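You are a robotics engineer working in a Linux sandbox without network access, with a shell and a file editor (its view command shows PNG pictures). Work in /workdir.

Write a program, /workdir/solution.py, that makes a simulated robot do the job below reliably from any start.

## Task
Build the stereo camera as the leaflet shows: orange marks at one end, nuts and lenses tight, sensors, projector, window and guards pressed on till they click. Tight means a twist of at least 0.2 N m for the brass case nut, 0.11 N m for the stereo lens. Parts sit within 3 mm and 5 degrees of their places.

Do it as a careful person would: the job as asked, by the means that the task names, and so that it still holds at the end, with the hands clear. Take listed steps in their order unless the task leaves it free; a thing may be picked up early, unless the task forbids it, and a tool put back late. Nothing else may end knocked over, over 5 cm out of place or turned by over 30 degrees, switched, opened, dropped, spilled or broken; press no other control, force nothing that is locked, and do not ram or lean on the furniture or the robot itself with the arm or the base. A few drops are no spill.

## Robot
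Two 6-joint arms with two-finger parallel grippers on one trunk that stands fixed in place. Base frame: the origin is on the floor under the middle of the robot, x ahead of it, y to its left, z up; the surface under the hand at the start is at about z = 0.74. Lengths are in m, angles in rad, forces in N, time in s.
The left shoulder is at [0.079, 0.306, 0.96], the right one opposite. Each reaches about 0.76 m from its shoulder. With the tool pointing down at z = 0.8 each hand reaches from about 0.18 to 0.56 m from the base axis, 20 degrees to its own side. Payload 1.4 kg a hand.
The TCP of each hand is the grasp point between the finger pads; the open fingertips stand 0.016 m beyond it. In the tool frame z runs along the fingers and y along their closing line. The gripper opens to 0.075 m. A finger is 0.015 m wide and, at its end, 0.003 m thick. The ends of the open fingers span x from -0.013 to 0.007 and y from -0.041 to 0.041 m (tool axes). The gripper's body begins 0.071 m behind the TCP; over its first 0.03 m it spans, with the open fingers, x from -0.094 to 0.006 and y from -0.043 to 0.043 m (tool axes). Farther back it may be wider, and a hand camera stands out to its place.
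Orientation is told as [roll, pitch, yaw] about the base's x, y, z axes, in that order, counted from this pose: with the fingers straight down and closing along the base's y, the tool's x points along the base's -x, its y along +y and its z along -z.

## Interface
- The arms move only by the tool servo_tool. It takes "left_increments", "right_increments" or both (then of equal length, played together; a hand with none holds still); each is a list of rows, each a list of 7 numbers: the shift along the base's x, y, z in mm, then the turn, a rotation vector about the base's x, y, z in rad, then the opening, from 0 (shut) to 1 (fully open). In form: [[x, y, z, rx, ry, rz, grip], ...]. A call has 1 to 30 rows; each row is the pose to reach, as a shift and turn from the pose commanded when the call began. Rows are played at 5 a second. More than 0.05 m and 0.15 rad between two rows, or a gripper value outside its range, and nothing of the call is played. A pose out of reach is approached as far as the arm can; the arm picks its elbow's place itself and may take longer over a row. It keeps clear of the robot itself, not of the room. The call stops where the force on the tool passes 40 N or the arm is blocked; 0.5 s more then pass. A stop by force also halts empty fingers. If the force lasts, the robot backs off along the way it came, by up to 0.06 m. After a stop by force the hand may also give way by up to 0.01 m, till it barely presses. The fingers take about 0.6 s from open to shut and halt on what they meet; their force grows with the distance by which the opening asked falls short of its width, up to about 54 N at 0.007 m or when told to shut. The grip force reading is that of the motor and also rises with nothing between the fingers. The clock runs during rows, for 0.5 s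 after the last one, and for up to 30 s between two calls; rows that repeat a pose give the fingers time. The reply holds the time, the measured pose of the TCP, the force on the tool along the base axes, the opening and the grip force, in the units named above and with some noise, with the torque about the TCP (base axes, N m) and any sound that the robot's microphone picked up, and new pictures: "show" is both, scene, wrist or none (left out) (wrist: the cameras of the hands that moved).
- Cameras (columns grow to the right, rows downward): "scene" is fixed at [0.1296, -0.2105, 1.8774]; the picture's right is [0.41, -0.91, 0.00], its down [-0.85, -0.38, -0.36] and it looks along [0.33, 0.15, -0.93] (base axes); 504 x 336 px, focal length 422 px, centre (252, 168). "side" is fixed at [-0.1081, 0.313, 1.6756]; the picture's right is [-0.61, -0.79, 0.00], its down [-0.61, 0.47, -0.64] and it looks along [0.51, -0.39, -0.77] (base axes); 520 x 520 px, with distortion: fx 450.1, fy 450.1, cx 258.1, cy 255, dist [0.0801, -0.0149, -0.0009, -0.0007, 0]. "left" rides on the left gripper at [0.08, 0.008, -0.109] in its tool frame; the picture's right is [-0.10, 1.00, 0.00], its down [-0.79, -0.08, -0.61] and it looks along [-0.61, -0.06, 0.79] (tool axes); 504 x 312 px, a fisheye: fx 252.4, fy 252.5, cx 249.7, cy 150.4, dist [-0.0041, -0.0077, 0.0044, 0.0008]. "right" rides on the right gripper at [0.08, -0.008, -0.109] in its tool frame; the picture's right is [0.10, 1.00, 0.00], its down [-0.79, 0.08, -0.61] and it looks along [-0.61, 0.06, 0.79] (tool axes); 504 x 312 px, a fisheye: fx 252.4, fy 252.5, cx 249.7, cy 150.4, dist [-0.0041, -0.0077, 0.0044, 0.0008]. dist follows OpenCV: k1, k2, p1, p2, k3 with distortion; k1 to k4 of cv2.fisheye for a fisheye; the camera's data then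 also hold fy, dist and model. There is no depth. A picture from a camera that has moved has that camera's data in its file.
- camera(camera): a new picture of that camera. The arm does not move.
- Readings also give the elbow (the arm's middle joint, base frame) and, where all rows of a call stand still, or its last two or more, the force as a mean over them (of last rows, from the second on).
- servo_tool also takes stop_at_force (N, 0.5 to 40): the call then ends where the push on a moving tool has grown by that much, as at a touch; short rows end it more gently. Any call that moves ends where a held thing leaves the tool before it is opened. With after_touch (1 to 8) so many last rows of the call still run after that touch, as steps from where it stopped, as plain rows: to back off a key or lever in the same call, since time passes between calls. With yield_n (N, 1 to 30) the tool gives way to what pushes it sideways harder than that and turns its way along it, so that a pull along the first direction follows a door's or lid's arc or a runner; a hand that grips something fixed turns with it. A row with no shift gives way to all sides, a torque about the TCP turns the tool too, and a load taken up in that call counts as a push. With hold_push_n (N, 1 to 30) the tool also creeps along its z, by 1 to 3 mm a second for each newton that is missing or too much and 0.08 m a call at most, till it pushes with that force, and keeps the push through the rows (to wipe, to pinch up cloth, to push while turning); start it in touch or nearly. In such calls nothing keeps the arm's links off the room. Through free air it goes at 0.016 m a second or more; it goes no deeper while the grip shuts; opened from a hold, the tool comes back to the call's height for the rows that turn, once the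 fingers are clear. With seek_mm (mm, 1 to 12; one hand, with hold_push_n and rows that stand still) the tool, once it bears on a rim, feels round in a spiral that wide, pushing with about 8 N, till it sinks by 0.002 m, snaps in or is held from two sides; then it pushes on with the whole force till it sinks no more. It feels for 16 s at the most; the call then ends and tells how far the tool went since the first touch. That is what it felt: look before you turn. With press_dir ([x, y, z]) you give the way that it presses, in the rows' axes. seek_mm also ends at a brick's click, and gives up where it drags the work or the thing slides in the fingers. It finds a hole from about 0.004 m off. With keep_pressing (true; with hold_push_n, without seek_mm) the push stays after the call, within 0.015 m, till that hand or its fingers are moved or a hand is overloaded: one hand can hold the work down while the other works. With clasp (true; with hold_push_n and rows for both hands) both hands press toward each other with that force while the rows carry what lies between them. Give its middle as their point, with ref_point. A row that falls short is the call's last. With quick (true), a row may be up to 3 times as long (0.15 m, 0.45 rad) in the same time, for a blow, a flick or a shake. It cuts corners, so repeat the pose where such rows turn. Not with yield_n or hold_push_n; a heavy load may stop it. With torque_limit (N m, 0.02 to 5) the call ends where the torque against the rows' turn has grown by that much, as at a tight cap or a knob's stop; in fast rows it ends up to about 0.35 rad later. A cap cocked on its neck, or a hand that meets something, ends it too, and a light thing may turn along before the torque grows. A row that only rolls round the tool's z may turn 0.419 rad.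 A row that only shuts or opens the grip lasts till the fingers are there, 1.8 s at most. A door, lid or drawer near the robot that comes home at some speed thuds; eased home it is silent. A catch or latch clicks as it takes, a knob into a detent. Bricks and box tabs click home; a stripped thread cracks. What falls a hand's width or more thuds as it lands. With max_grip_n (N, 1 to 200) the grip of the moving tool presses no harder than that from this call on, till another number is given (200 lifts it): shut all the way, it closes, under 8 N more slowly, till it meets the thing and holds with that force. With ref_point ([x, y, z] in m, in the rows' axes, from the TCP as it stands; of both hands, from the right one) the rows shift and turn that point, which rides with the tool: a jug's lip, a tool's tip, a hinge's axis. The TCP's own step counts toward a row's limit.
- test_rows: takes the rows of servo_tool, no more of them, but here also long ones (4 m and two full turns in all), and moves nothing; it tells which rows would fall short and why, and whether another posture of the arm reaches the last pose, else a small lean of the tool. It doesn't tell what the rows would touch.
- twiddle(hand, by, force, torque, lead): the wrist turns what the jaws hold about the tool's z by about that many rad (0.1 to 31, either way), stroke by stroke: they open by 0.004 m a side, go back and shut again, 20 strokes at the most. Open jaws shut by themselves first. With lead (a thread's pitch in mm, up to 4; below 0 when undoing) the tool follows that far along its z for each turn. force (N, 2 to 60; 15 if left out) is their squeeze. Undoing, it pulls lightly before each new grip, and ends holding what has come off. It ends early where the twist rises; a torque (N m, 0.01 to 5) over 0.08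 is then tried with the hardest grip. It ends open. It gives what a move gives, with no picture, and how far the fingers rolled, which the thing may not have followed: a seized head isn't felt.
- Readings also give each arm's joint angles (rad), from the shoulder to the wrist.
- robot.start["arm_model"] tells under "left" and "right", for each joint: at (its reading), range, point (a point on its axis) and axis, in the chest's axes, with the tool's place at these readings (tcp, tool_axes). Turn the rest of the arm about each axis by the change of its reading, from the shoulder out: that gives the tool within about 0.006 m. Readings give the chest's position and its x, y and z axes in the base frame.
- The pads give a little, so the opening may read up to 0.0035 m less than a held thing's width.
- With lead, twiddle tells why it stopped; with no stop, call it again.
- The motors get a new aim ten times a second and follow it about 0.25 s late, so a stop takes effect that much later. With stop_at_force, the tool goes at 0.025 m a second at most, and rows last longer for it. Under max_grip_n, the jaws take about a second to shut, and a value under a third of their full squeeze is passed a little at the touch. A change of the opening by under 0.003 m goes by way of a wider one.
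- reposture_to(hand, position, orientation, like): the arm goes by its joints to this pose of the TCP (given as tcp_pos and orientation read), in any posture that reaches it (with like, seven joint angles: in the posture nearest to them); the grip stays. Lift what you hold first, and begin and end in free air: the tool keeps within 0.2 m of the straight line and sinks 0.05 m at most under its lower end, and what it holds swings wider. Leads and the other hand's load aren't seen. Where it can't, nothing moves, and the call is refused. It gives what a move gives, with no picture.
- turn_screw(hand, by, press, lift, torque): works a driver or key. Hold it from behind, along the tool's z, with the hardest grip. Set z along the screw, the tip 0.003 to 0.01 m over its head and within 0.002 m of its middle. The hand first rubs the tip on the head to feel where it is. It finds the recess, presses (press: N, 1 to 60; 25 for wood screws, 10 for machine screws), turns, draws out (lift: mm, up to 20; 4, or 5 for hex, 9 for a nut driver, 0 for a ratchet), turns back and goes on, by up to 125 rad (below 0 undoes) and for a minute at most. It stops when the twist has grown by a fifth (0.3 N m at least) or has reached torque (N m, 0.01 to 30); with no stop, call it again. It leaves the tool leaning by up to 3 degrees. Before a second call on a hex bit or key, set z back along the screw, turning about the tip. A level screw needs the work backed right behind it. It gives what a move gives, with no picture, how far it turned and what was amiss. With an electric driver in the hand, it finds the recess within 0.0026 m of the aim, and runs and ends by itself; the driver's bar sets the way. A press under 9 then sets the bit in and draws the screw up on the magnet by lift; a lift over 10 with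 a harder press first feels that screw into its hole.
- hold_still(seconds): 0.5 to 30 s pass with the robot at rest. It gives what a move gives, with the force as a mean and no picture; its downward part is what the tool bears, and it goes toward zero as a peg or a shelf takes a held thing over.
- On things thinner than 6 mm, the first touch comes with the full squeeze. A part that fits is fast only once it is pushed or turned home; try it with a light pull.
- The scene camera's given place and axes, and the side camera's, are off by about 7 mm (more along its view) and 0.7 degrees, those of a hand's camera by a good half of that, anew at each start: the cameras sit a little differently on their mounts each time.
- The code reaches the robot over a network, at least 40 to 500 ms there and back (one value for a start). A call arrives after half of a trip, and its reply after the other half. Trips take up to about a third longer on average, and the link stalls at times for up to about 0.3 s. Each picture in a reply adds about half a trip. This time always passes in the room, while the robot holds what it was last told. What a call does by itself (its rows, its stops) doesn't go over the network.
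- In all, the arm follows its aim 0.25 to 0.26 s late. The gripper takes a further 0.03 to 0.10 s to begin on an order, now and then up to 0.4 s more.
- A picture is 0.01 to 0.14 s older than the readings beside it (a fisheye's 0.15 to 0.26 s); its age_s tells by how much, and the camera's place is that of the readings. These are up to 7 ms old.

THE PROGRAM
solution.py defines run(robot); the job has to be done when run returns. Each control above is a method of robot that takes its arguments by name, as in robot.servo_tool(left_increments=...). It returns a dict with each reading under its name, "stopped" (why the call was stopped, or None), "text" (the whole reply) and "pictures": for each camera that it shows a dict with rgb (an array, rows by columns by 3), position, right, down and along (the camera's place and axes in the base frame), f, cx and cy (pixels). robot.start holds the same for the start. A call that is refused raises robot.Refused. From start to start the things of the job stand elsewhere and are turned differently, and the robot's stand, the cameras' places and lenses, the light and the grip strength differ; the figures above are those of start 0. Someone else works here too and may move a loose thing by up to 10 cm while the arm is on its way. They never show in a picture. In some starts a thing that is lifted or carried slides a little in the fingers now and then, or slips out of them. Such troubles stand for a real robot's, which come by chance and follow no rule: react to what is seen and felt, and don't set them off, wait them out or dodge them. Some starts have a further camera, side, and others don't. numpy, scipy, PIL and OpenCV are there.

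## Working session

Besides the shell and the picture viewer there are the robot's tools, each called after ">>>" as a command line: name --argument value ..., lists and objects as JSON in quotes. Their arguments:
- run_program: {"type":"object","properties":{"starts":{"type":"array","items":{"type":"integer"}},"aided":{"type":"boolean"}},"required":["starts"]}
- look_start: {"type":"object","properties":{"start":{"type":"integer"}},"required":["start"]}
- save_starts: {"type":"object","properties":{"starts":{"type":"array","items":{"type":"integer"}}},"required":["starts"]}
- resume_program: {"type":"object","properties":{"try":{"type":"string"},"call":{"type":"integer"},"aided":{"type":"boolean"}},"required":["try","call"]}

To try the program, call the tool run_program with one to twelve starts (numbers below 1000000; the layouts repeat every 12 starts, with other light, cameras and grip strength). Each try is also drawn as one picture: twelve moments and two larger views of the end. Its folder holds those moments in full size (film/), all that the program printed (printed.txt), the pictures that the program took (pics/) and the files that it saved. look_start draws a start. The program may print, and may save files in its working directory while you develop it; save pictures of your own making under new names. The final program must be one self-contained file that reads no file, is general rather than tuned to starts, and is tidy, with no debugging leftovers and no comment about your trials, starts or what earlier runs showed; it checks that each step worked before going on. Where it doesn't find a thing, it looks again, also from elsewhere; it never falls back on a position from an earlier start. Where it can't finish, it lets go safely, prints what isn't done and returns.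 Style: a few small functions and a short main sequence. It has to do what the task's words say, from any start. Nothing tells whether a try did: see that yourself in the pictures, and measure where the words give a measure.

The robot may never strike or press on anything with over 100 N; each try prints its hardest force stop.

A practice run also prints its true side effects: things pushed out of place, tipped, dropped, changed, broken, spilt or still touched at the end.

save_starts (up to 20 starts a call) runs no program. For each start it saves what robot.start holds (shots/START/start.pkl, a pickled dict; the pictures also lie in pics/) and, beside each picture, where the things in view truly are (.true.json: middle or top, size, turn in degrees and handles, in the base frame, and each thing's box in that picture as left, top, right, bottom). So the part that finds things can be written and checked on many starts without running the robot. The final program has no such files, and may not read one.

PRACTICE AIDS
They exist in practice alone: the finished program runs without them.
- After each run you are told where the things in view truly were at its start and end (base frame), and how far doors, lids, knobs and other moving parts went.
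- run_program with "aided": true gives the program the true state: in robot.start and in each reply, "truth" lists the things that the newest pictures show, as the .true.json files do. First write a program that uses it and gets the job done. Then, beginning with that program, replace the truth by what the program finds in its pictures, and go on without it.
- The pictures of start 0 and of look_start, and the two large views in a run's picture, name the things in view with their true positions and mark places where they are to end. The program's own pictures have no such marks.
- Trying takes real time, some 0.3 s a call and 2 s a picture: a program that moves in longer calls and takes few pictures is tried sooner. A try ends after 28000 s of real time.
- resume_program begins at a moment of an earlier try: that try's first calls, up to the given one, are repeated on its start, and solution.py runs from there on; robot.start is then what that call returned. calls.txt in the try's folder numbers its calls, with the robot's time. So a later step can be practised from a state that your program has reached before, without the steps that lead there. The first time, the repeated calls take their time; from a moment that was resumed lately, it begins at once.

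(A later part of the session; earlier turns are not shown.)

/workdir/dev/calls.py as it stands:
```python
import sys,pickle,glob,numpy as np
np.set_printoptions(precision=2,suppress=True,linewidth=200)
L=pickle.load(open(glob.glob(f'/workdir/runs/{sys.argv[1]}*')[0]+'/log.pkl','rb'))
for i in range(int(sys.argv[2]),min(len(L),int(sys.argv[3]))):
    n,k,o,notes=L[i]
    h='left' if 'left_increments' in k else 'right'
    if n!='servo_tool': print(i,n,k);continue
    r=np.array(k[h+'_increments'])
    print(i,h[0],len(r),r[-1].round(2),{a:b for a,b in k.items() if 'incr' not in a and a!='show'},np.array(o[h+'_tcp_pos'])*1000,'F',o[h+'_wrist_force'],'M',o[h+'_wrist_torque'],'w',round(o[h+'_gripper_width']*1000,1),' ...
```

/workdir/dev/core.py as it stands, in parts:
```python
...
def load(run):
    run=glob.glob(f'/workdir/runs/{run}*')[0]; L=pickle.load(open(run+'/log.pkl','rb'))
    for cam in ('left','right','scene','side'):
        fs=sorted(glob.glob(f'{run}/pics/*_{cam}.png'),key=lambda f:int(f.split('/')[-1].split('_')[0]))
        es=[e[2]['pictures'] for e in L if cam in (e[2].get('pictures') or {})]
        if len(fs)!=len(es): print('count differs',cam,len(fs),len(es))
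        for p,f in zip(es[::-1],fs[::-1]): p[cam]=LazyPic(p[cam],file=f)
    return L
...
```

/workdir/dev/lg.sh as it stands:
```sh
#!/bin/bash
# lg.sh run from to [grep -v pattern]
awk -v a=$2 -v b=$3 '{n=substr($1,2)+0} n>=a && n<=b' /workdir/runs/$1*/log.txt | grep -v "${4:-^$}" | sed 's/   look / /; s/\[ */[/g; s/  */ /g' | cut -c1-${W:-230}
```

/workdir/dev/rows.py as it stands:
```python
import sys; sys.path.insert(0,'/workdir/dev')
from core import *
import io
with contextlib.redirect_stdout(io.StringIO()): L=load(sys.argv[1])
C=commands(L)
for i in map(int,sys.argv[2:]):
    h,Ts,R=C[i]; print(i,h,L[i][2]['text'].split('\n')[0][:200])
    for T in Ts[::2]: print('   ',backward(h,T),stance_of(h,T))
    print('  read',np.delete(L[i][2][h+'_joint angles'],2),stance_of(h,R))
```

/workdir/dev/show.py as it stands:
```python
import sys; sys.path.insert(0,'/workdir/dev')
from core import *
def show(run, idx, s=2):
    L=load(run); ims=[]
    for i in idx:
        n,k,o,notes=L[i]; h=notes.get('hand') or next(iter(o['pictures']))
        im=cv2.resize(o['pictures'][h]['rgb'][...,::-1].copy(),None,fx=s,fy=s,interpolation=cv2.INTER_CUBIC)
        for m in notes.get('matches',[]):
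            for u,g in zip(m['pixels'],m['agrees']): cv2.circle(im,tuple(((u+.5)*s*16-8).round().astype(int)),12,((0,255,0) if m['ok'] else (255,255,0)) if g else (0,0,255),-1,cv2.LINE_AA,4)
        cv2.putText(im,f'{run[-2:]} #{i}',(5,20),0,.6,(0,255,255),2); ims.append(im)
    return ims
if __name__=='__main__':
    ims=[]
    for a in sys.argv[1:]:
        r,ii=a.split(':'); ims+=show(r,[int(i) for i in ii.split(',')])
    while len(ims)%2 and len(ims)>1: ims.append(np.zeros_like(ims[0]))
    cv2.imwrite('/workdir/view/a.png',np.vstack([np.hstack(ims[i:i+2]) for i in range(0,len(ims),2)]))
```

```bash
cd /workdir; W=210 dev/lg.sh 031_start144 50 72 | head -40; W=210 dev/lg.sh 031_start147 212 232 | head -24
```

```text
#51 193s pick_up r(0.352 0.092 0.795 y105 t15) lag[1.5 2.7 7.1] F[-0.9 -1.1 -2.1] Mz-0.01 w15.2 board B[-220.4 -87.6 34.5 y104.4 t0.7]T[-221 -88 33 y105 t1] boa*85/238 pro91/52 sen95/59 sen100/71 nut95/89
#51 193s picked r(0.352 0.092 0.795 y105 t15) lag[1.5 2.7 7.1] F[-0.9 -1.1 -2.1] Mz-0.01 w15.2 board B[-220.4 -87.6 34.5 y104.4 t0.7]T[-221 -88 33 y105 t1]
#52 196s [DROP board ]
#54 199s <#54 the board slipped out of the fingers>
#54 199s forget board B[-152.3 -55.2 90.1 y74.2 t0.8]T? free_hands
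#56 209s scan_long l(0.500 0.204 0.951 y-22 t12) lag[-0.1 -1.4 -1.1] F[-4.1 -0.2 -1.8] Mz0.00 w75.0 pla96/541 win86/85 sen100/88 sen79/72 spa85/60
#57 216s scan_long l(0.449 0.140 0.917 y68 t-8) lag[1.1 -0.3 3.1] F[1.3 0.2 -0.4] Mz-0.03 w75.0 pla96/27 pro100/139 sen85/95 nut100/90 spa100/67
#58 222s scan_long l(0.400 0.296 0.948 y0 t-0) lag[-0.3 2. 2.1] F[2.5 -1.2 -0.1] Mz0.02 w75.0 pla97/522 pro100/69 win85/86 sen96/71 sen63/45 nut100/89 nut97/93 spa94/79 spa!75/15
#59 228s scan_long l(0.400 0.399 0.949 y-69 t-8) lag[-0. 0.9 0.9] F[2.7 -0.5 0.6] Mz0.00 w75.0 nut100/89 spa88/64
#61 239s scan_long r(0.500 -0.203 0.951 y22 t12) lag[-0.1 0.5 -0.6] F[-4.3 0. -1.6] Mz-0.06 w74.5 pla98/384 she98/505 pro98/118 sen100/75 sen95/61 nut96/93 spa93/65
#62 246s scan_long r(0.450 -0.139 0.917 y-68 t-8) lag[0.8 -0.8 3. ] F[2.5 -0.2 0.6] Mz0.04 w74.5 pla94/334 she100/22 gua88/226 len100/42 win94/73 spa87/69
#63 252s scan_long r(0.400 -0.298 0.948 y-0 t-0) lag[-0.3 -0. 1.7] F[2. -0.5 0.4] Mz0.01 w74.5 pla98/609 she99/380 gua85/166 gua90/228 len98/79 len100/38 win100/96 sen100/65 sen89/51 nut100/95 spa79/56 spa88/72
#64 259s scan_long r(0.400 -0.398 0.948 y69 t-8) lag[0.2 -1.5 2. ] F[1.9 1. 0.4] Mz-0.03 w74.5 pla95/243 she100/545 gua77/173 gua87/164 len96/128 len100/91 win99/93
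#66 268s scan_long l(0.250 0.302 0.949 y0 t-8) lag[1.2 -0.7 1. ] F[-1.2 0.1 -1.7] Mz0.00 w75.0 pla91/371 pro100/49 win92/95 sen97/68 nut61/56 nut99/96
#67 274s scan_long l(0.398 0.299 0.951 y45 t-0) lag[0.7 -0.1 -1. ] F[-1. 0.1 -0.2] Mz-0.02 w75.0 sen69/57 nut100/89
#68 278s scan_long l(0.500 0.302 0.951 y46 t11) lag[-0. -0.3 -0.9] F[-0.3 0.1 -0.3] Mz-0.02 w75.0 
#69 282s scan_long l(0.499 0.395 0.978 y46 t17) lag[1.6 2.5 1.5] F[-2.4 -0.2 -1.4] Mz-0.01 w75.0 
#71 289s scan_long r(0.251 -0.302 0.948 y-0 t-8) lag[0.4 1. 1.1] F[-0.4 0. 0.2] Mz0.03 w74.5 pla90/346 gua83/215 len100/135 len100/56 sen98/64 nut100/94 spa100/84
#72 295s scan_long r(0.398 -0.298 0.951 y-45 t-0) lag[0.4 -1.4 -0.5] F[-1.4 0.8 -0.9] Mz0.03 w74.5 pla95/330 she100/362 gua82/165 gua91/173 len96/89 len99/134
#213 483s pick_up r(0.537 -0.351 0.799 y-90 t15) lag[6.1 -0.7 16.1] F[-1.5 0.8 -3.9] Mz-0.01 w55.7 shell B[339.4 63.7 33.4 y179.4 t0.7]T[340 65 32 y-180 t1] she*90/321 gua97/243
#213 483s picked r(0.537 -0.351 0.799 y-90 t15) lag[6.1 -0.7 16.1] F[-1.5 0.8 -3.9] Mz-0.01 w55.7 shell B[339.4 63.7 33.4 y179.4 t0.7]T[340 65 32 y-180 t1]
#214 485s [DROP shell ]
#216 487s <#216 the shell slipped out of the fingers>
#216 487s forget shell B[337.4 16.6 103.1 y179.5 t1.9]T[340 65 32 y-180 t1] free_hands
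#218 495s scan_long l(0.499 0.203 0.953 y-22 t12) lag[1.4 -1.2 -2.9] F[-2.4 0.5 -0.4] Mz0.04 w74.7 pla94/337 boa97/215 len97/117 pro95/106 sen95/89 sen92/35 spa95/59 spa95/59
#219 501s scan_long l(0.450 0.139 0.919 y68 t-8) lag[0.6 0.4 1. ] F[2.4 -1.4 -0.5] Mz-0.03 w74.7 pla93/154 boa95/105 sen92/66 nut100/91 spa92/37
#220 507s scan_long l(0.400 0.296 0.948 y0 t-0) lag[0.6 2.4 2.1] F[0.6 0.1 0. ] Mz0.03 w74.7 pla96/407 boa75/67 pro94/98 sen100/49 sen100/31 nut100/72 spa97/63 spa79/46
#221 512s scan_long l(0.400 0.397 0.949 y-69 t-9) lag[-0.4 2.5 1. ] F[2.5 -0.9 0.5] Mz0.02 w74.7 pla100/86 nut100/82 nut100/95
#223 522s scan_long r(0.501 -0.203 0.950 y22 t12) lag[-0.1 0.5 0. ] F[-3.9 -1.5 -0.9] Mz-0.06 w75.1 pla97/340 boa89/209 pro99/110 sen76/26 sen97/96 spa64/32 spa100/63
#224 529s scan_long r(0.450 -0.139 0.917 y-68 t-8) lag[0.2 -0.6 1.9] F[3.8 1.1 0. ] Mz-0.01 w75.1 pla94/169 boa92/94 gua75/195 gua76/103 len81/96 pro69/20 win96/94 sen87/108 spa93/51
#225 535s scan_long r(0.402 -0.298 0.948 y-0 t0) lag[-1.4 -0.2 3.1] F[2.9 0.4 0.9] Mz-0.04 w75.1 pla98/424 boa65/58 gua74/150 len100/128 len96/132 pro92/98 sen85/23 sen81/47 spa81/34 spa96/66
#226 541s scan_long r(0.400 -0.398 0.948 y69 t-8) lag[-0.4 -1.6 1.8] F[3.3 0.7 0.7] Mz-0.02 w75.1 pla98/120 gua71/157 gua88/170 len98/126
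#228 550s scan_long l(0.251 0.300 0.950 y1 t-8) lag[1. 1. 0.2] F[-1.2 0.1 -1.2] Mz0.01 w74.7 pla95/161 boa100/21 pro98/55 sen97/36 nut64/58 nut100/77
#229 556s scan_long l(0.398 0.296 0.950 y46 t-0) lag[0.5 1.9 -0.4] F[-2. -0.4 -0.4] Mz-0.02 w74.7 pla89/115 nut100/85 spa100/46
#230 559s scan_long l(0.501 0.302 0.950 y46 t11) lag[-1.6 -0.7 -0.4] F[-4. 1.2 -1.2] Mz0.00 w74.7 
#231 563s scan_long l(0.501 0.397 0.979 y46 t17) lag[-0.8 0.6 0.9] F[-1.6 -0.3 -1.6] Mz0.01 w74.7 
```

```bash
cd /workdir; python dev/show.py 031_start144:58,61 031_start147:223,225; python - <<'E'
import pickle
for r,i,k in (('031_start144',58,'board'),('031_start147',225,'shell'),('031_start147',226,'shell')):
    L=pickle.load(open(f'/workdir/runs/{r}/log.pkl','rb'))
    print([t for t in L[i][2]['truth'] if k in t['name']])
E
```

```text
[{'name': 'main circuit board', 'centre': [0.418, 0.104, 0.749], 'size': [0.25, 0.044, 0.018], 'yaw': -5.0, 'tilt': 180, 'foot_top_z': [0.74, 0.758]}]
[{'name': 'camera shell', 'centre': [0.607, -0.367, 0.759], 'size': [0.264, 0.056, 0.038], 'yaw': 87.0, 'tilt': 180, 'foot_top_z': [0.74, 0.778]}]
[{'name': 'camera shell', 'centre': [0.607, -0.367, 0.759], 'size': [0.264, 0.056, 0.038], 'yaw': 87.0, 'tilt': 180, 'foot_top_z': [0.74, 0.778]}]
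```

View /workdir/view/a.png

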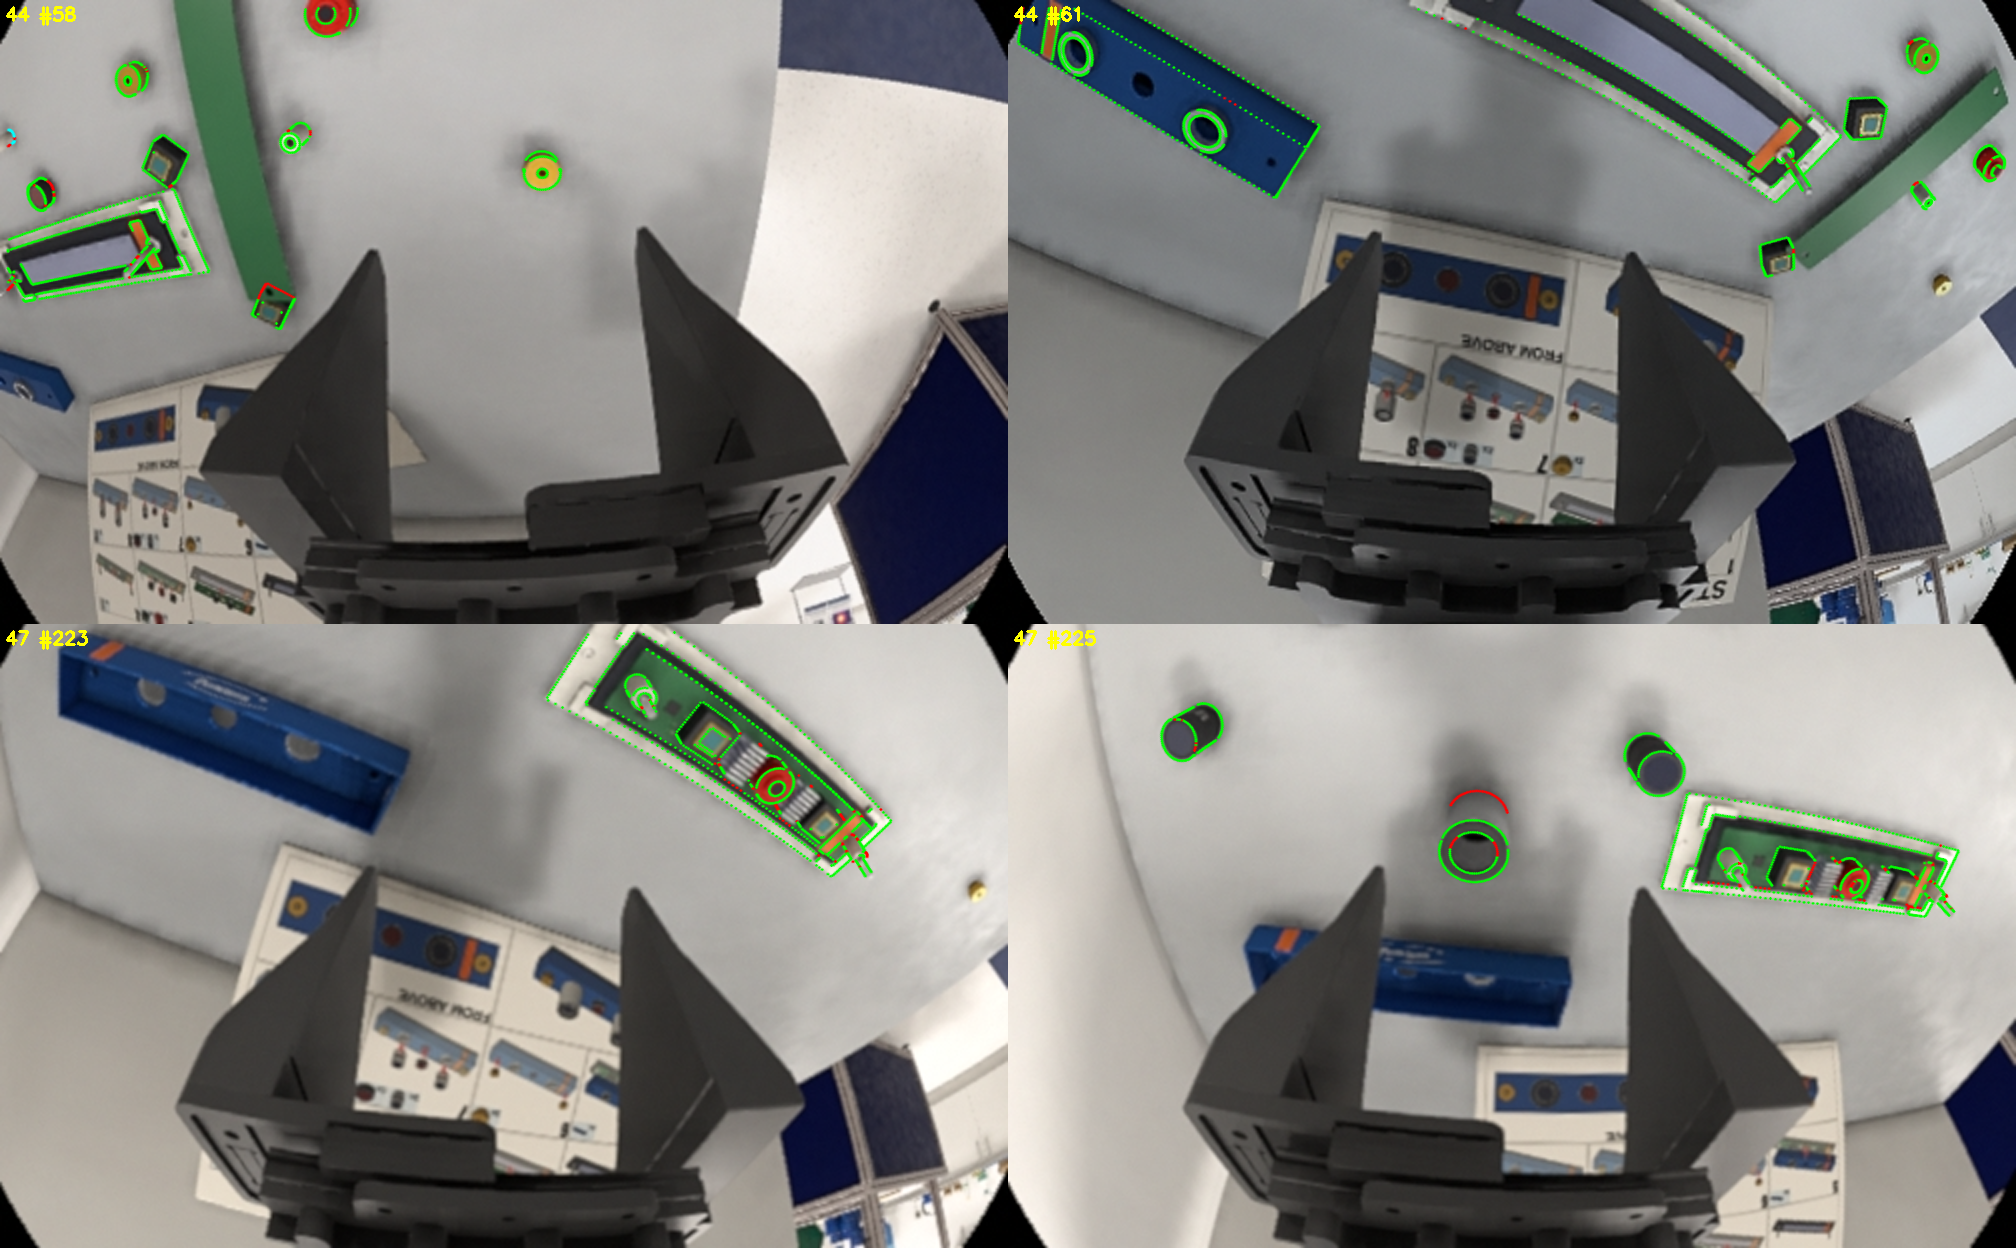

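```bash
cd /workdir; W=330 dev/lg.sh 031_start145 322 331 | cut -c1-330; python dev/rows.py 031_start145 330 | cut -c1-160;  W=330 dev/lg.sh 031_start145 362 366;python dev/rows.py 031_start145 366 | cut -c1-160
```

```text
#322 763s scan_long l(0.601 0.251 0.801 y-5 t29) lag[-2.2 1.1 -5.1] F[0.1 -1.3 0.9] Mz0.01 w75.1 nut B[-116.1 -0.1 44.8 y-0.0 t0.1]T[-116 -1 44 y-72 t0] she94/108 nut83/60
#322 763s INSPECT [0.635, 0.251, 0.752] nut 180 q0.79 ('brass case nut', 180) 
#322 763s inspect l(0.601 0.251 0.801 y-5 t29) lag[-2.2 1.1 -5.1] F[0.1 -1.3 0.9] Mz0.01 w75.1 nut B[-116.1 -0.1 44.7 y-0.0 t0.1]T[-116 -1 44 y-72 t0] she94/108 nut83/60 she90/104 nut86/62 nut95/116
#322 763s PICK nut B[-165.3 130.0 15.0 y-90.2 t180.0]T[-164 130 0 y-14 t180] left merit 0.99 grip x0
#323 770s scan_long l(0.629 0.252 0.809 y-10 t48) lag[0.3 1.3 6.7] F[2.6 -0.6 -1.6] Mz0.00 w39.9 nut B[-165.1 130.0 15.0 y-90.2 t180.0]T[-164 130 0 y-14 t180] she91/30 nut90/115
#324 772s straddle l(0.633 0.252 0.785 y-10 t49) lag[-3.3 1. -2.8] F[0.6 -0.8 -0.1] Mz0.05 w39.9 nut B[-164.5 130.0 15.0 y-90.2 t180.0]T[-164 130 0 y-14 t180] pla67/18 she89/34 nut83/106
#327 775s straddle l(0.628 0.253 0.758 y-10 t49) lag[-1.3 0.2 -1.3] F[-1.7 0.2 0.7] Mz0.00 w39.9 nut B[-164.4 129.8 15.0 y-90.2 t180.0]T[-164 130 0 y-14 t180] pla66/35 she91/32 nut69/61
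#329 778s pick_up l(0.626 0.254 0.790 y-10 t48) lag[2.9 0.5 8.4] F[-0.1 -0.6 -1.2] Mz0.00 w23.0 nut B[-165.4 127.9 47.7 y79.8 t179.3]T[-165 128 32 y-14 t179] pla!65/15 she94/44 nut*87/48
#329 778s picked l(0.626 0.254 0.790 y-10 t48) lag[2.9 0.5 8.4] F[-0.1 -0.6 -1.2] Mz0.00 w23.0 nut B[-165.4 127.9 47.7 y79.8 t179.3]T[-165 128 32 y-14 t179]
#329 778s SET DOWN [0.291, 0.302] 150
#330 783s !! stopped in row 20 (left hand): the held thing left the tool; the commanded pose is now the measured one stopped in row 20 (left hand): the held thing left the tool; the commanded pose is now the measured one
#330 783s <#330 the nut slipped out of the fingers>
#330 783s forget nut B[-197.0 -92.8 70.4 y66.8 t122.3]T? free_hands
330 left clock: 783.3
    [ 0.06  0.85  1.58 -0.21  1.47 -0.03] [ 0.65  0.25  0.81 -0.16  0.93]
    [ 0.06  0.81  1.57 -0.15  1.47 -0.03] [ 0.64  0.25  0.82 -0.16  0.92]
    [ 0.06  0.76  1.57  0.01  1.46 -0.06] [ 0.62  0.25  0.83 -0.18  0.81]
    [ 0.06  0.73  1.55  0.19  1.46 -0.09] [ 0.59  0.25  0.83 -0.2   0.68]
    [ 0.06  0.72  1.53  0.35  1.46 -0.13] [ 0.57  0.26  0.83 -0.22  0.55]
    [ 0.06  0.71  1.5   0.51  1.47 -0.16] [ 0.54  0.26  0.82 -0.25  0.43]
    [ 0.07  0.72  1.48  0.66  1.5  -0.19] [ 0.51  0.27  0.82 -0.27  0.3 ]
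    [ 0.07  0.73  1.46  0.79  1.52 -0.22] [ 0.49  0.27  0.82 -0.3   0.17]
    [ 0.09  0.74  1.45  0.91  1.56 -0.23] [ 0.46  0.27  0.82 -0.32  0.04]
    [ 0.1   0.76  1.46  1.01  1.59 -0.25] [ 0.43  0.28  0.82 -0.35 -0.09]
    [ 0.12  0.78  1.48  1.09  1.63 -0.25] [ 0.4   0.28  0.82 -0.37 -0.21]
    [ 0.14  0.79  1.51  1.17  1.67 -0.25] [ 0.37  0.29  0.81 -0.4  -0.34]
    [ 0.16  0.81  1.55  1.22  1.71 -0.24] [ 0.35  0.29  0.81 -0.43 -0.47]
    [ 0.18  0.84  1.61  1.27  1.75 -0.22] [ 0.32  0.29  0.81 -0.46 -0.6 ]
    [ 0.19  0.85  1.64  1.29  1.77 -0.21] [ 0.3   0.29  0.81 -0.48 -0.66]
    [ 0.19  0.85  1.64  1.29  1.77 -0.21] [ 0.3   0.29  0.81 -0.48 -0.66]
  read [ 0.11  0.77  1.45  1.03  1.61 -0.23] [ 0.43  0.28  0.82 -0.34 -0.1 ]
#364 895s straddle l(0.333 0.253 0.761 y-19 t29) lag[-1.2 1.2 -0.5] F[0.4 0.5 1. ] Mz-0.03 w39.7 nut B[-165.3 -169.9 0.4 y90.3 t0.0]T[-166 -171 0 y122 t0] pla81/68 she83/83 nut96/107
#366 899s !! stopped in row 6 (left hand): the held thing left the tool; the commanded pose is now the measured one stopped in row 6 (left hand): the held thing left the tool; the commanded pose is now the measured one
#366 899s <#366 the nut slipped out of the fingers>
#366 899s forget nut B[-165.1 -171.2 36.6 y20.2 t0.2]T[-127 -166 0 y63 t180] free_hands
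366 left clock: 898.9
    [ 0.15  0.27  2.63 -0.3   1.47 -0.12] [ 0.35  0.25  0.76 -0.3   0.55]
    [ 0.15  0.14  2.61 -0.16  1.47 -0.11] [ 0.35  0.24  0.79 -0.3   0.55]
    [ 0.15  0.09  2.59 -0.08  1.46 -0.11] [ 0.35  0.24  0.8  -0.29  0.56]
    [ 0.15  0.09  2.59 -0.08  1.46 -0.11] [ 0.35  0.24  0.8  -0.29  0.56]
  read [ 0.14  0.09  2.59 -0.09  1.46 -0.11] [ 0.35  0.25  0.8  -0.29  0.55]
```

```bash
cd /workdir; W=200 dev/lg.sh 031_start152 718 750 | grep -v scan_long; python dev/calls.py 031_start152 729 736 J | cut -c1-220
```

```text
#719 2064s pick_up r(0.373 -0.157 0.796 y21 t48) lag[0.9 -1.2 2.3] F[0. -0.8 -2. ] Mz0.02 w26.1 window B[30.7 -101.3 54.6 y111.3 t179.6]T[31 -100 38 y-111 t180] pla73/133 she89/162 len85/46 win*62/25 
#719 2064s picked r(0.373 -0.157 0.796 y21 t48) lag[0.9 -1.2 2.3] F[0. -0.8 -2. ] Mz0.02 w26.1 window B[30.7 -101.3 54.6 y111.3 t179.6]T[31 -100 38 y-111 t180]
#719 2064s SET DOWN [0.265, -0.298] -150
#721 2074s set_down r(0.265 -0.295 0.780 y30 t-41) lag[0.2 -3. -1.1] F[-2.5 0.2 1.6] Mz0.00 w26.1 window B[172.5 -218.8 30.9 y-140.2 t89.9]T[176 -222 8 y-149 t91] win*57/25
#722 2077s !! None the right forearm leant on something, up to 13 N
#723 2078s !! None the right forearm leant on something, up to 13 N
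#724 2080s !! None the right forearm leant on something, up to 5 N
#725 2082s !! None the right forearm leant on something, up to 4 N
#725 2082s set_down r(0.271 -0.292 0.820 y30 t-40) lag[-1. -1.2 1.3] F[2. 0.5 -1.1] Mz0.02 w43.1 window B[171.8 -212.8 14.2 y-139.2 t90.0]T[175 -217 -6 y-151 t90] win85/70
#729 2102s forget window B[171.0 -210.1 14.2 y-136.2 t90.0]T[175 -217 -6 y-151 t90] inspect
#729 2102s INSPECT [0.262, -0.299, 0.754] window 90 q0.86 ('projector window', 90) 
#729 2102s inspect r(0.243 -0.330 0.832 y58 t12) lag[-1.9 -1.9 -0.1] F[0.7 0. -0.2] Mz0.02 w74.9 pla99/75 gua87/217 win75/83 win76/84
#729 2102s PICK window B[170.7 -210.2 14.2 y-136.3 t90.0]T[175 -217 -6 y-151 t90] right merit 0.98 grip x0
#731 2115s straddle r(0.273 -0.292 0.796 y30 t-41) lag[0. -0.7 -1.3] F[-0.8 -0.6 1.1] Mz-0.03 w43.9 window B[171.1 -210.6 14.2 y-135.4 t90.0]T[175 -217 -6 y-151 t90] win83/82
#734 2119s !! None the right forearm leant on something, up to 12 N
#735 2121s !! None the right forearm leant on something, up to 25 N
#735 2121s straddle r(0.274 -0.292 0.781 y30 t-41) lag[-0.4 -2.1 -29.4] F[-9.9 -1.1 12.6] Mz-0.01 w43.9 window B[171.2 -210.6 14.2 y-135.3 t90.0]T[175 -218 -6 y-151 t90] win78/61
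#735 2121s <#735 the fingers don't get round the window>
#736 2126s !! None the right forearm leant on something, up to 22 N
#743 2154s PICK window B[171.3 -210.6 14.3 y-132.2 t90.0]T[175 -218 -6 y-151 t90] right merit 0.75 grip x0
#745 2164s straddle r(0.275 -0.291 0.797 y30 t-41) lag[-1.6 -2.8 -2.3] F[-0.6 0.1 0.6] Mz-0.06 w44.1 window B[171.3 -210.8 14.3 y-131.7 t90.0]T[175 -218 -6 y-151 t90] win92/89
#748 2168s !! None the right forearm leant on something, up to 10 N
#749 2170s !! None the right forearm leant on something, up to 24 N
#749 2170s straddle r(0.271 -0.294 0.782 y30 t-42) lag[0.7 -1.6 -29.3] F[-10.3 -3.7 13.2] Mz-0.04 w44.1 window B[171.3 -210.8 14.3 y-131.6 t90.0]T[175 -218 -6 y-151 t90] win90/72
#749 2170s <#749 the fingers don't get round the window>
#749 2170s PICK window B[171.3 -210.8 14.3 y-131.6 t90.0]T[175 -218 -6 y-151 t90] right merit 0.50 grip x0
#750 2174s !! None the right forearm leant on something, up to 24 N
729 r 10 [-15.1    5.3   25.43  -0.01   0.01  -0.4    1.  ] {} [ 236.2 -326.3  830.9] F [0.7, 0.0, -0.2] M [0.01, 0.01, 0.02] w 74.9 g 0.0   J [-0.105, -0.188, 0.0, 2.601, 0.651, 1.384, -1.115]
730 r 16 [33.24 39.54 -8.8  -0.65  0.67 -0.43  0.59] {} [ 268.8 -288.4  822.5] F [-1.9, 0.0, 1.1] M [0.04, -0.03, 0.03] w 43.9 g 0.0   J [0.246, 0.78, 0.0, 1.784, 1.278, 1.747, -0.241]
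731 r 5 [ -1.96  -0.97 -25.11  -0.     0.01  -0.01   0.59] {} [ 265.6 -288.9  798.2] F [-0.8, -0.6, 1.1] M [0.0, 0.03, -0.03] w 43.9 g 0.0   J [0.244, 0.853, 0.0, 1.784, 1.222, 1.745, -0.232]
732 r 2 [-0.13 -0.63 -2.19  0.    0.   -0.    0.59] {} [ 265.7 -289.2  796.7] F [-0.1, -0.8, -0.1] M [-0.02, -0.02, -0.05] w 43.9 g 0.0   J [0.243, 0.857, 0.0, 1.784, 1.216, 1.747, -0.234]
733 r 2 [-0.19 -0.44 -1.75  0.    0.   -0.    0.59] {} [ 265.4 -289.7  795.3] F [-0.6, 0.5, 1.3] M [-0.03, 0.06, 0.04] w 43.9 g 0.1   J [0.239, 0.864, 0.0, 1.784, 1.215, 1.745, -0.232]
734 r 4 [  0.12  -0.5  -24.86   0.    -0.    -0.     0.59] {} [ 265.2 -290.1  780.6] F [-6.2, -1.4, 6.1] M [-0.05, 0.21, 0.0] w 43.9 g 0.0   J [0.239, 0.904, 0.0, 1.78, 1.176, 1.745, -0.232]
735 r 5 [  0.57  -0.15 -15.82   0.    -0.    -0.01   0.59] {} [ 266.4 -289.3  781.7] F [-9.9, -1.1, 12.6] M [-0.13, 0.53, -0.01] w 43.9 g 0.1   J [0.239, 0.909, 0.0, 1.766, 1.19, 1.74, -0.237]
```

```bash
cd /workdir; python dev/calls.py 031_start145 327 331 | cut -c1-200; python dev/calls.py 031_start145 364 367 | cut -c1-200;  python dev/calls.py 031_start145 387 392 | cut -c1-200; grep -c "left the tool" runs/01[6-9]*/log.txt runs/02*/log.txt runs/031*/log.txt | grep -v ":0"; ls -d runs/01[6-9]* runs/02* | wc -l
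```

```text
327 l 4 [-0.76 -0.45 -6.32 -0.    0.    0.    0.53] {} [644.4 248.1 766.8] F [-1.7, 0.2, 0.7] M [0.0, 0.04, 0.0] w 39.9 g 0.1  
328 l 3 [ 0.  0.  0.  0. -0. -0.  0.] {'max_grip_n': 200} [644.3 248.1 766.7] F [-1.8, 0.2, 0.1] M [0.02, 0.0, 0.02] w 23.0 g 51.9  
329 l 7 [ 2.31 -0.36 43.03  0.   -0.01  0.    0.  ] {} [642.5 247.4 800.1] F [-0.1, -0.6, -1.2] M [-0.01, -0.03, 0.0] w 23.0 g 51.7  
330 l 30 [-341.67   46.15    4.52    0.55    1.5    -0.25    0.  ] {} [428.7 276.5 817.3] F [-2.3, 0.8, -0.9] M [0.01, -0.03, -0.05] w 0.2 g 40.4  stopped in row 20 (left hand): the held thing left th
364 l 4 [ 0.36 -0.19 -4.77  0.   -0.   -0.    0.53] {} [348.2 245.3 764.3] F [0.4, 0.5, 1.0] M [-0.04, 0.03, -0.03] w 39.7 g 0.0  
365 l 3 [ 0.  0.  0.  0. -0. -0.  0.] {'max_grip_n': 200} [347.9 245.8 764. ] F [-0.2, 0.3, 0.8] M [0.01, 0.05, 0.0] w 22.8 g 51.6  
366 l 6 [ 1.59 -0.89 40.68 -0.01 -0.01  0.    0.  ] {} [346.8 245.5 800.4] F [0.1, 0.2, -0.1] M [0.02, -0.01, 0.01] w 0.2 g 39.8  stopped in row 6 (left hand): the held thing left the tool; 
387 l 3 [  0.38  -0.33 -17.97  -0.     0.     0.     0.53] {} [346.8 210.  768.9] F [-0.5, 0.7, 1.5] M [0.0, 0.05, -0.03] w 39.8 g 0.0  
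388 l 4 [ 1.62 -0.3  -3.27 -0.   -0.01 -0.01  0.53] {} [349.  209.9 764.9] F [-0.1, 0.1, 1.7] M [-0.01, 0.05, -0.02] w 39.8 g 0.1  
389 l 3 [-0.  0.  0. -0. -0.  0.  0.] {'max_grip_n': 200} [349.4 209.8 765. ] F [-0.8, -0.5, 0.4] M [0.02, -0.06, 0.01] w 22.7 g 51.8  
390 l 6 [ 1.47 -0.69 39.81  0.   -0.    0.    0.  ] {} [347.1 209.9 800.9] F [0.1, -0.5, -2.2] M [0.01, -0.02, -0.02] w 22.7 g 51.9  
391 l 30 [-3.58 43.85 53.01  0.03  1.43  0.83  0.  ] {} [349.1 216.7 868.4] F [1.3, 0.2, 0.2] M [0.0, 0.03, 0.02] w 0.0 g 40.0 thud, thud stopped in row 11 (left hand): the held thing left the tool;
runs/017_start49/log.txt:5
runs/018_start66/log.txt:1
runs/018_start67/log.txt:1
runs/025_start88/log.txt:1
runs/031_start145/log.txt:3
74
```

```bash
cd /workdir; grep -h "left the tool\|PICK\|<#" runs/017_start49/log.txt | cut -c1-130; for r in 018_start66 018_start67 025_start88; do grep -h -B3 "left the tool" runs/$r/log.txt | cut -c1-150; done
```

```text
#18 71s PICK board B[-256.0 114.5 0.0 y0.3 t0.0]T[-256 114 0 y0 t0] left merit 0.85 grip x-30
#45 122s PICK sensor B[-339.7 -116.1 0.1 y148.3 t0.0]T[-340 -115 0 y-32 t0] left merit 0.84 grip x0
#73 172s PICK sensor B[-149.2 -122.3 0.1 y127.1 t0.0]T[-149 -121 0 y-53 t0] left merit 0.83 grip x0
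#95 212s PICK projector B[-387.1 -10.6 0.3 y89.4 t0.0]T[-387 -10 0 y23 t0] left merit 0.74 grip x0
#123 266s PICK spacer B[-294.3 40.7 0.2 y83.6 t0.0]T[-294 41 0 y125 t0] left merit 0.87 grip x0
#148 309s PICK spacer B[-279.1 -113.3 0.3 y81.2 t0.0]T[-279 -112 0 y57 t0] left merit 0.87 grip x0
#167 344s PICK shell B[348.1 140.6 -0.1 y-95.9 t0.0]T[346 141 0 y-96 t0] right merit 0.73 grip x0
#188 389s PICK nut B[-257.0 -67.1 0.5 y86.0 t0.0]T[-257 -66 0 y7 t0] left merit 0.60 grip x0
#291 626s PICK nut B[-379.7 -182.7 0.5 y78.5 t0.0]T[-379 -183 0 y-6 t0] left merit 0.85 grip x0
#390 860s    !! stopped in row 10 (right hand): the held thing left the tool; the commanded pose is now the measured one stopped i
#398 876s    !! stopped in row 5 (right hand): the held thing left the tool; the commanded pose is now the measured one stopped in
#403 887s    !! stopped in row 7 (right hand): the held thing left the tool; the commanded pose is now the measured one stopped in
#408 897s    !! stopped in row 12 (right hand): the held thing left the tool; the commanded pose is now the measured one stopped i
#415 910s    !! stopped in row 4 (right hand): the held thing left the tool; the commanded pose is now the measured one stopped in
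#421 923s <#421 the fingers didn't close on the nut>
#453 1056s <#453 no nut is to be seen>
#483 1183s <#483 no nut is to be seen>
#513 1310s <#513 no nut is to be seen>
#543 1436s <#543 no nut is to be seen>
#319 811s   look pick_up r(0.321 0.276 0.759 y69 t43) lag[-1.  -0.8 -2.7] F[-2.1 -4.7  0.4] Mz0.05 w39.9 nut B[-303.0 -198.6 0.3 y79.7 t0.0]T[-302 -19
#321 815s   look pick_up r(0.320 0.274 0.791 y69 t42) lag[0.6 3.2 9.8] F[ 0.6  0.  -1.7] Mz0.00 w22.5 nut B[-300.5 -199.8 31.9 y50.1 t1.0]T[-300 -200 
#321 815s picked r(0.320 0.274 0.791 y69 t42) lag[0.6 3.2 9.8] F[ 0.6  0.  -1.7] Mz0.00 w22.5 nut B[-300.5 -199.8 31.9 y50.1 t1.0]T[-300 -200 32 y64 t
#322 818s    !! stopped in row 9 (right hand): the held thing left the tool; the commanded pose is now the measured one stopped in row 9 (right hand):
#176 459s picked r(0.675 -0.280 0.818 y27 t48) lag[15.2 -0.3 35.1] F[-0.5 -0.2 -4.2] Mz-0.04 w34.4 shell B[352.5 134.7 29.9 y8.0 t0.9]T[354 136 29 y8 
#178 468s   look insert r(0.536 0.084 0.852 y21 t46) lag[28.1 -3.2 33. ] F[-6.5 -3.4 -2. ] Mz0.12 w34.4 shell B[-7.0 -19.2 64.5 y2.5 t2.7]T[-4 -22 41 
#180 471s   look try_entry r(0.537 0.085 0.845 y22 t47) lag[27.4 -3.3  5.4] F[-6.  -1.7  5.7] Mz0.28 w34.4 shell B[-9.9 -13.5 54.5 y4.1 t3.3]T[-4 -18 
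#188 484s    !! stopped in row 5 (right hand): the held thing left the tool; the commanded pose is now the measured one stopped in row 5 (right hand):
#518 1380s   look straddle r(0.318 -0.254 0.773 y12 t22) lag[-4.4 -2.3 -4.7] F[ 0.3 -0.5  0.7] Mz-0.01 w45.7 lens B[279.7 -197.1 0.4 y91.7 t0.0]T[279 
#520 1385s   look pick_up r(0.318 -0.254 0.812 y12 t22) lag[ 0.6 -0.7  0.8] F[-0.3  1.  -2.2] Mz0.00 w28.3 lens B[279.2 -197.1 39.5 y-17.1 t0.8]T[279 
#520 1385s picked r(0.318 -0.254 0.812 y12 t22) lag[ 0.6 -0.7  0.8] F[-0.3  1.  -2.2] Mz0.00 w28.3 lens B[279.2 -197.1 39.5 y-17.1 t0.8]T[279 -197 39 
#521 1388s    !! stopped in row 10 (right hand): the held thing left the tool; the commanded pose is now the measured one stopped in row 10 (right han
```

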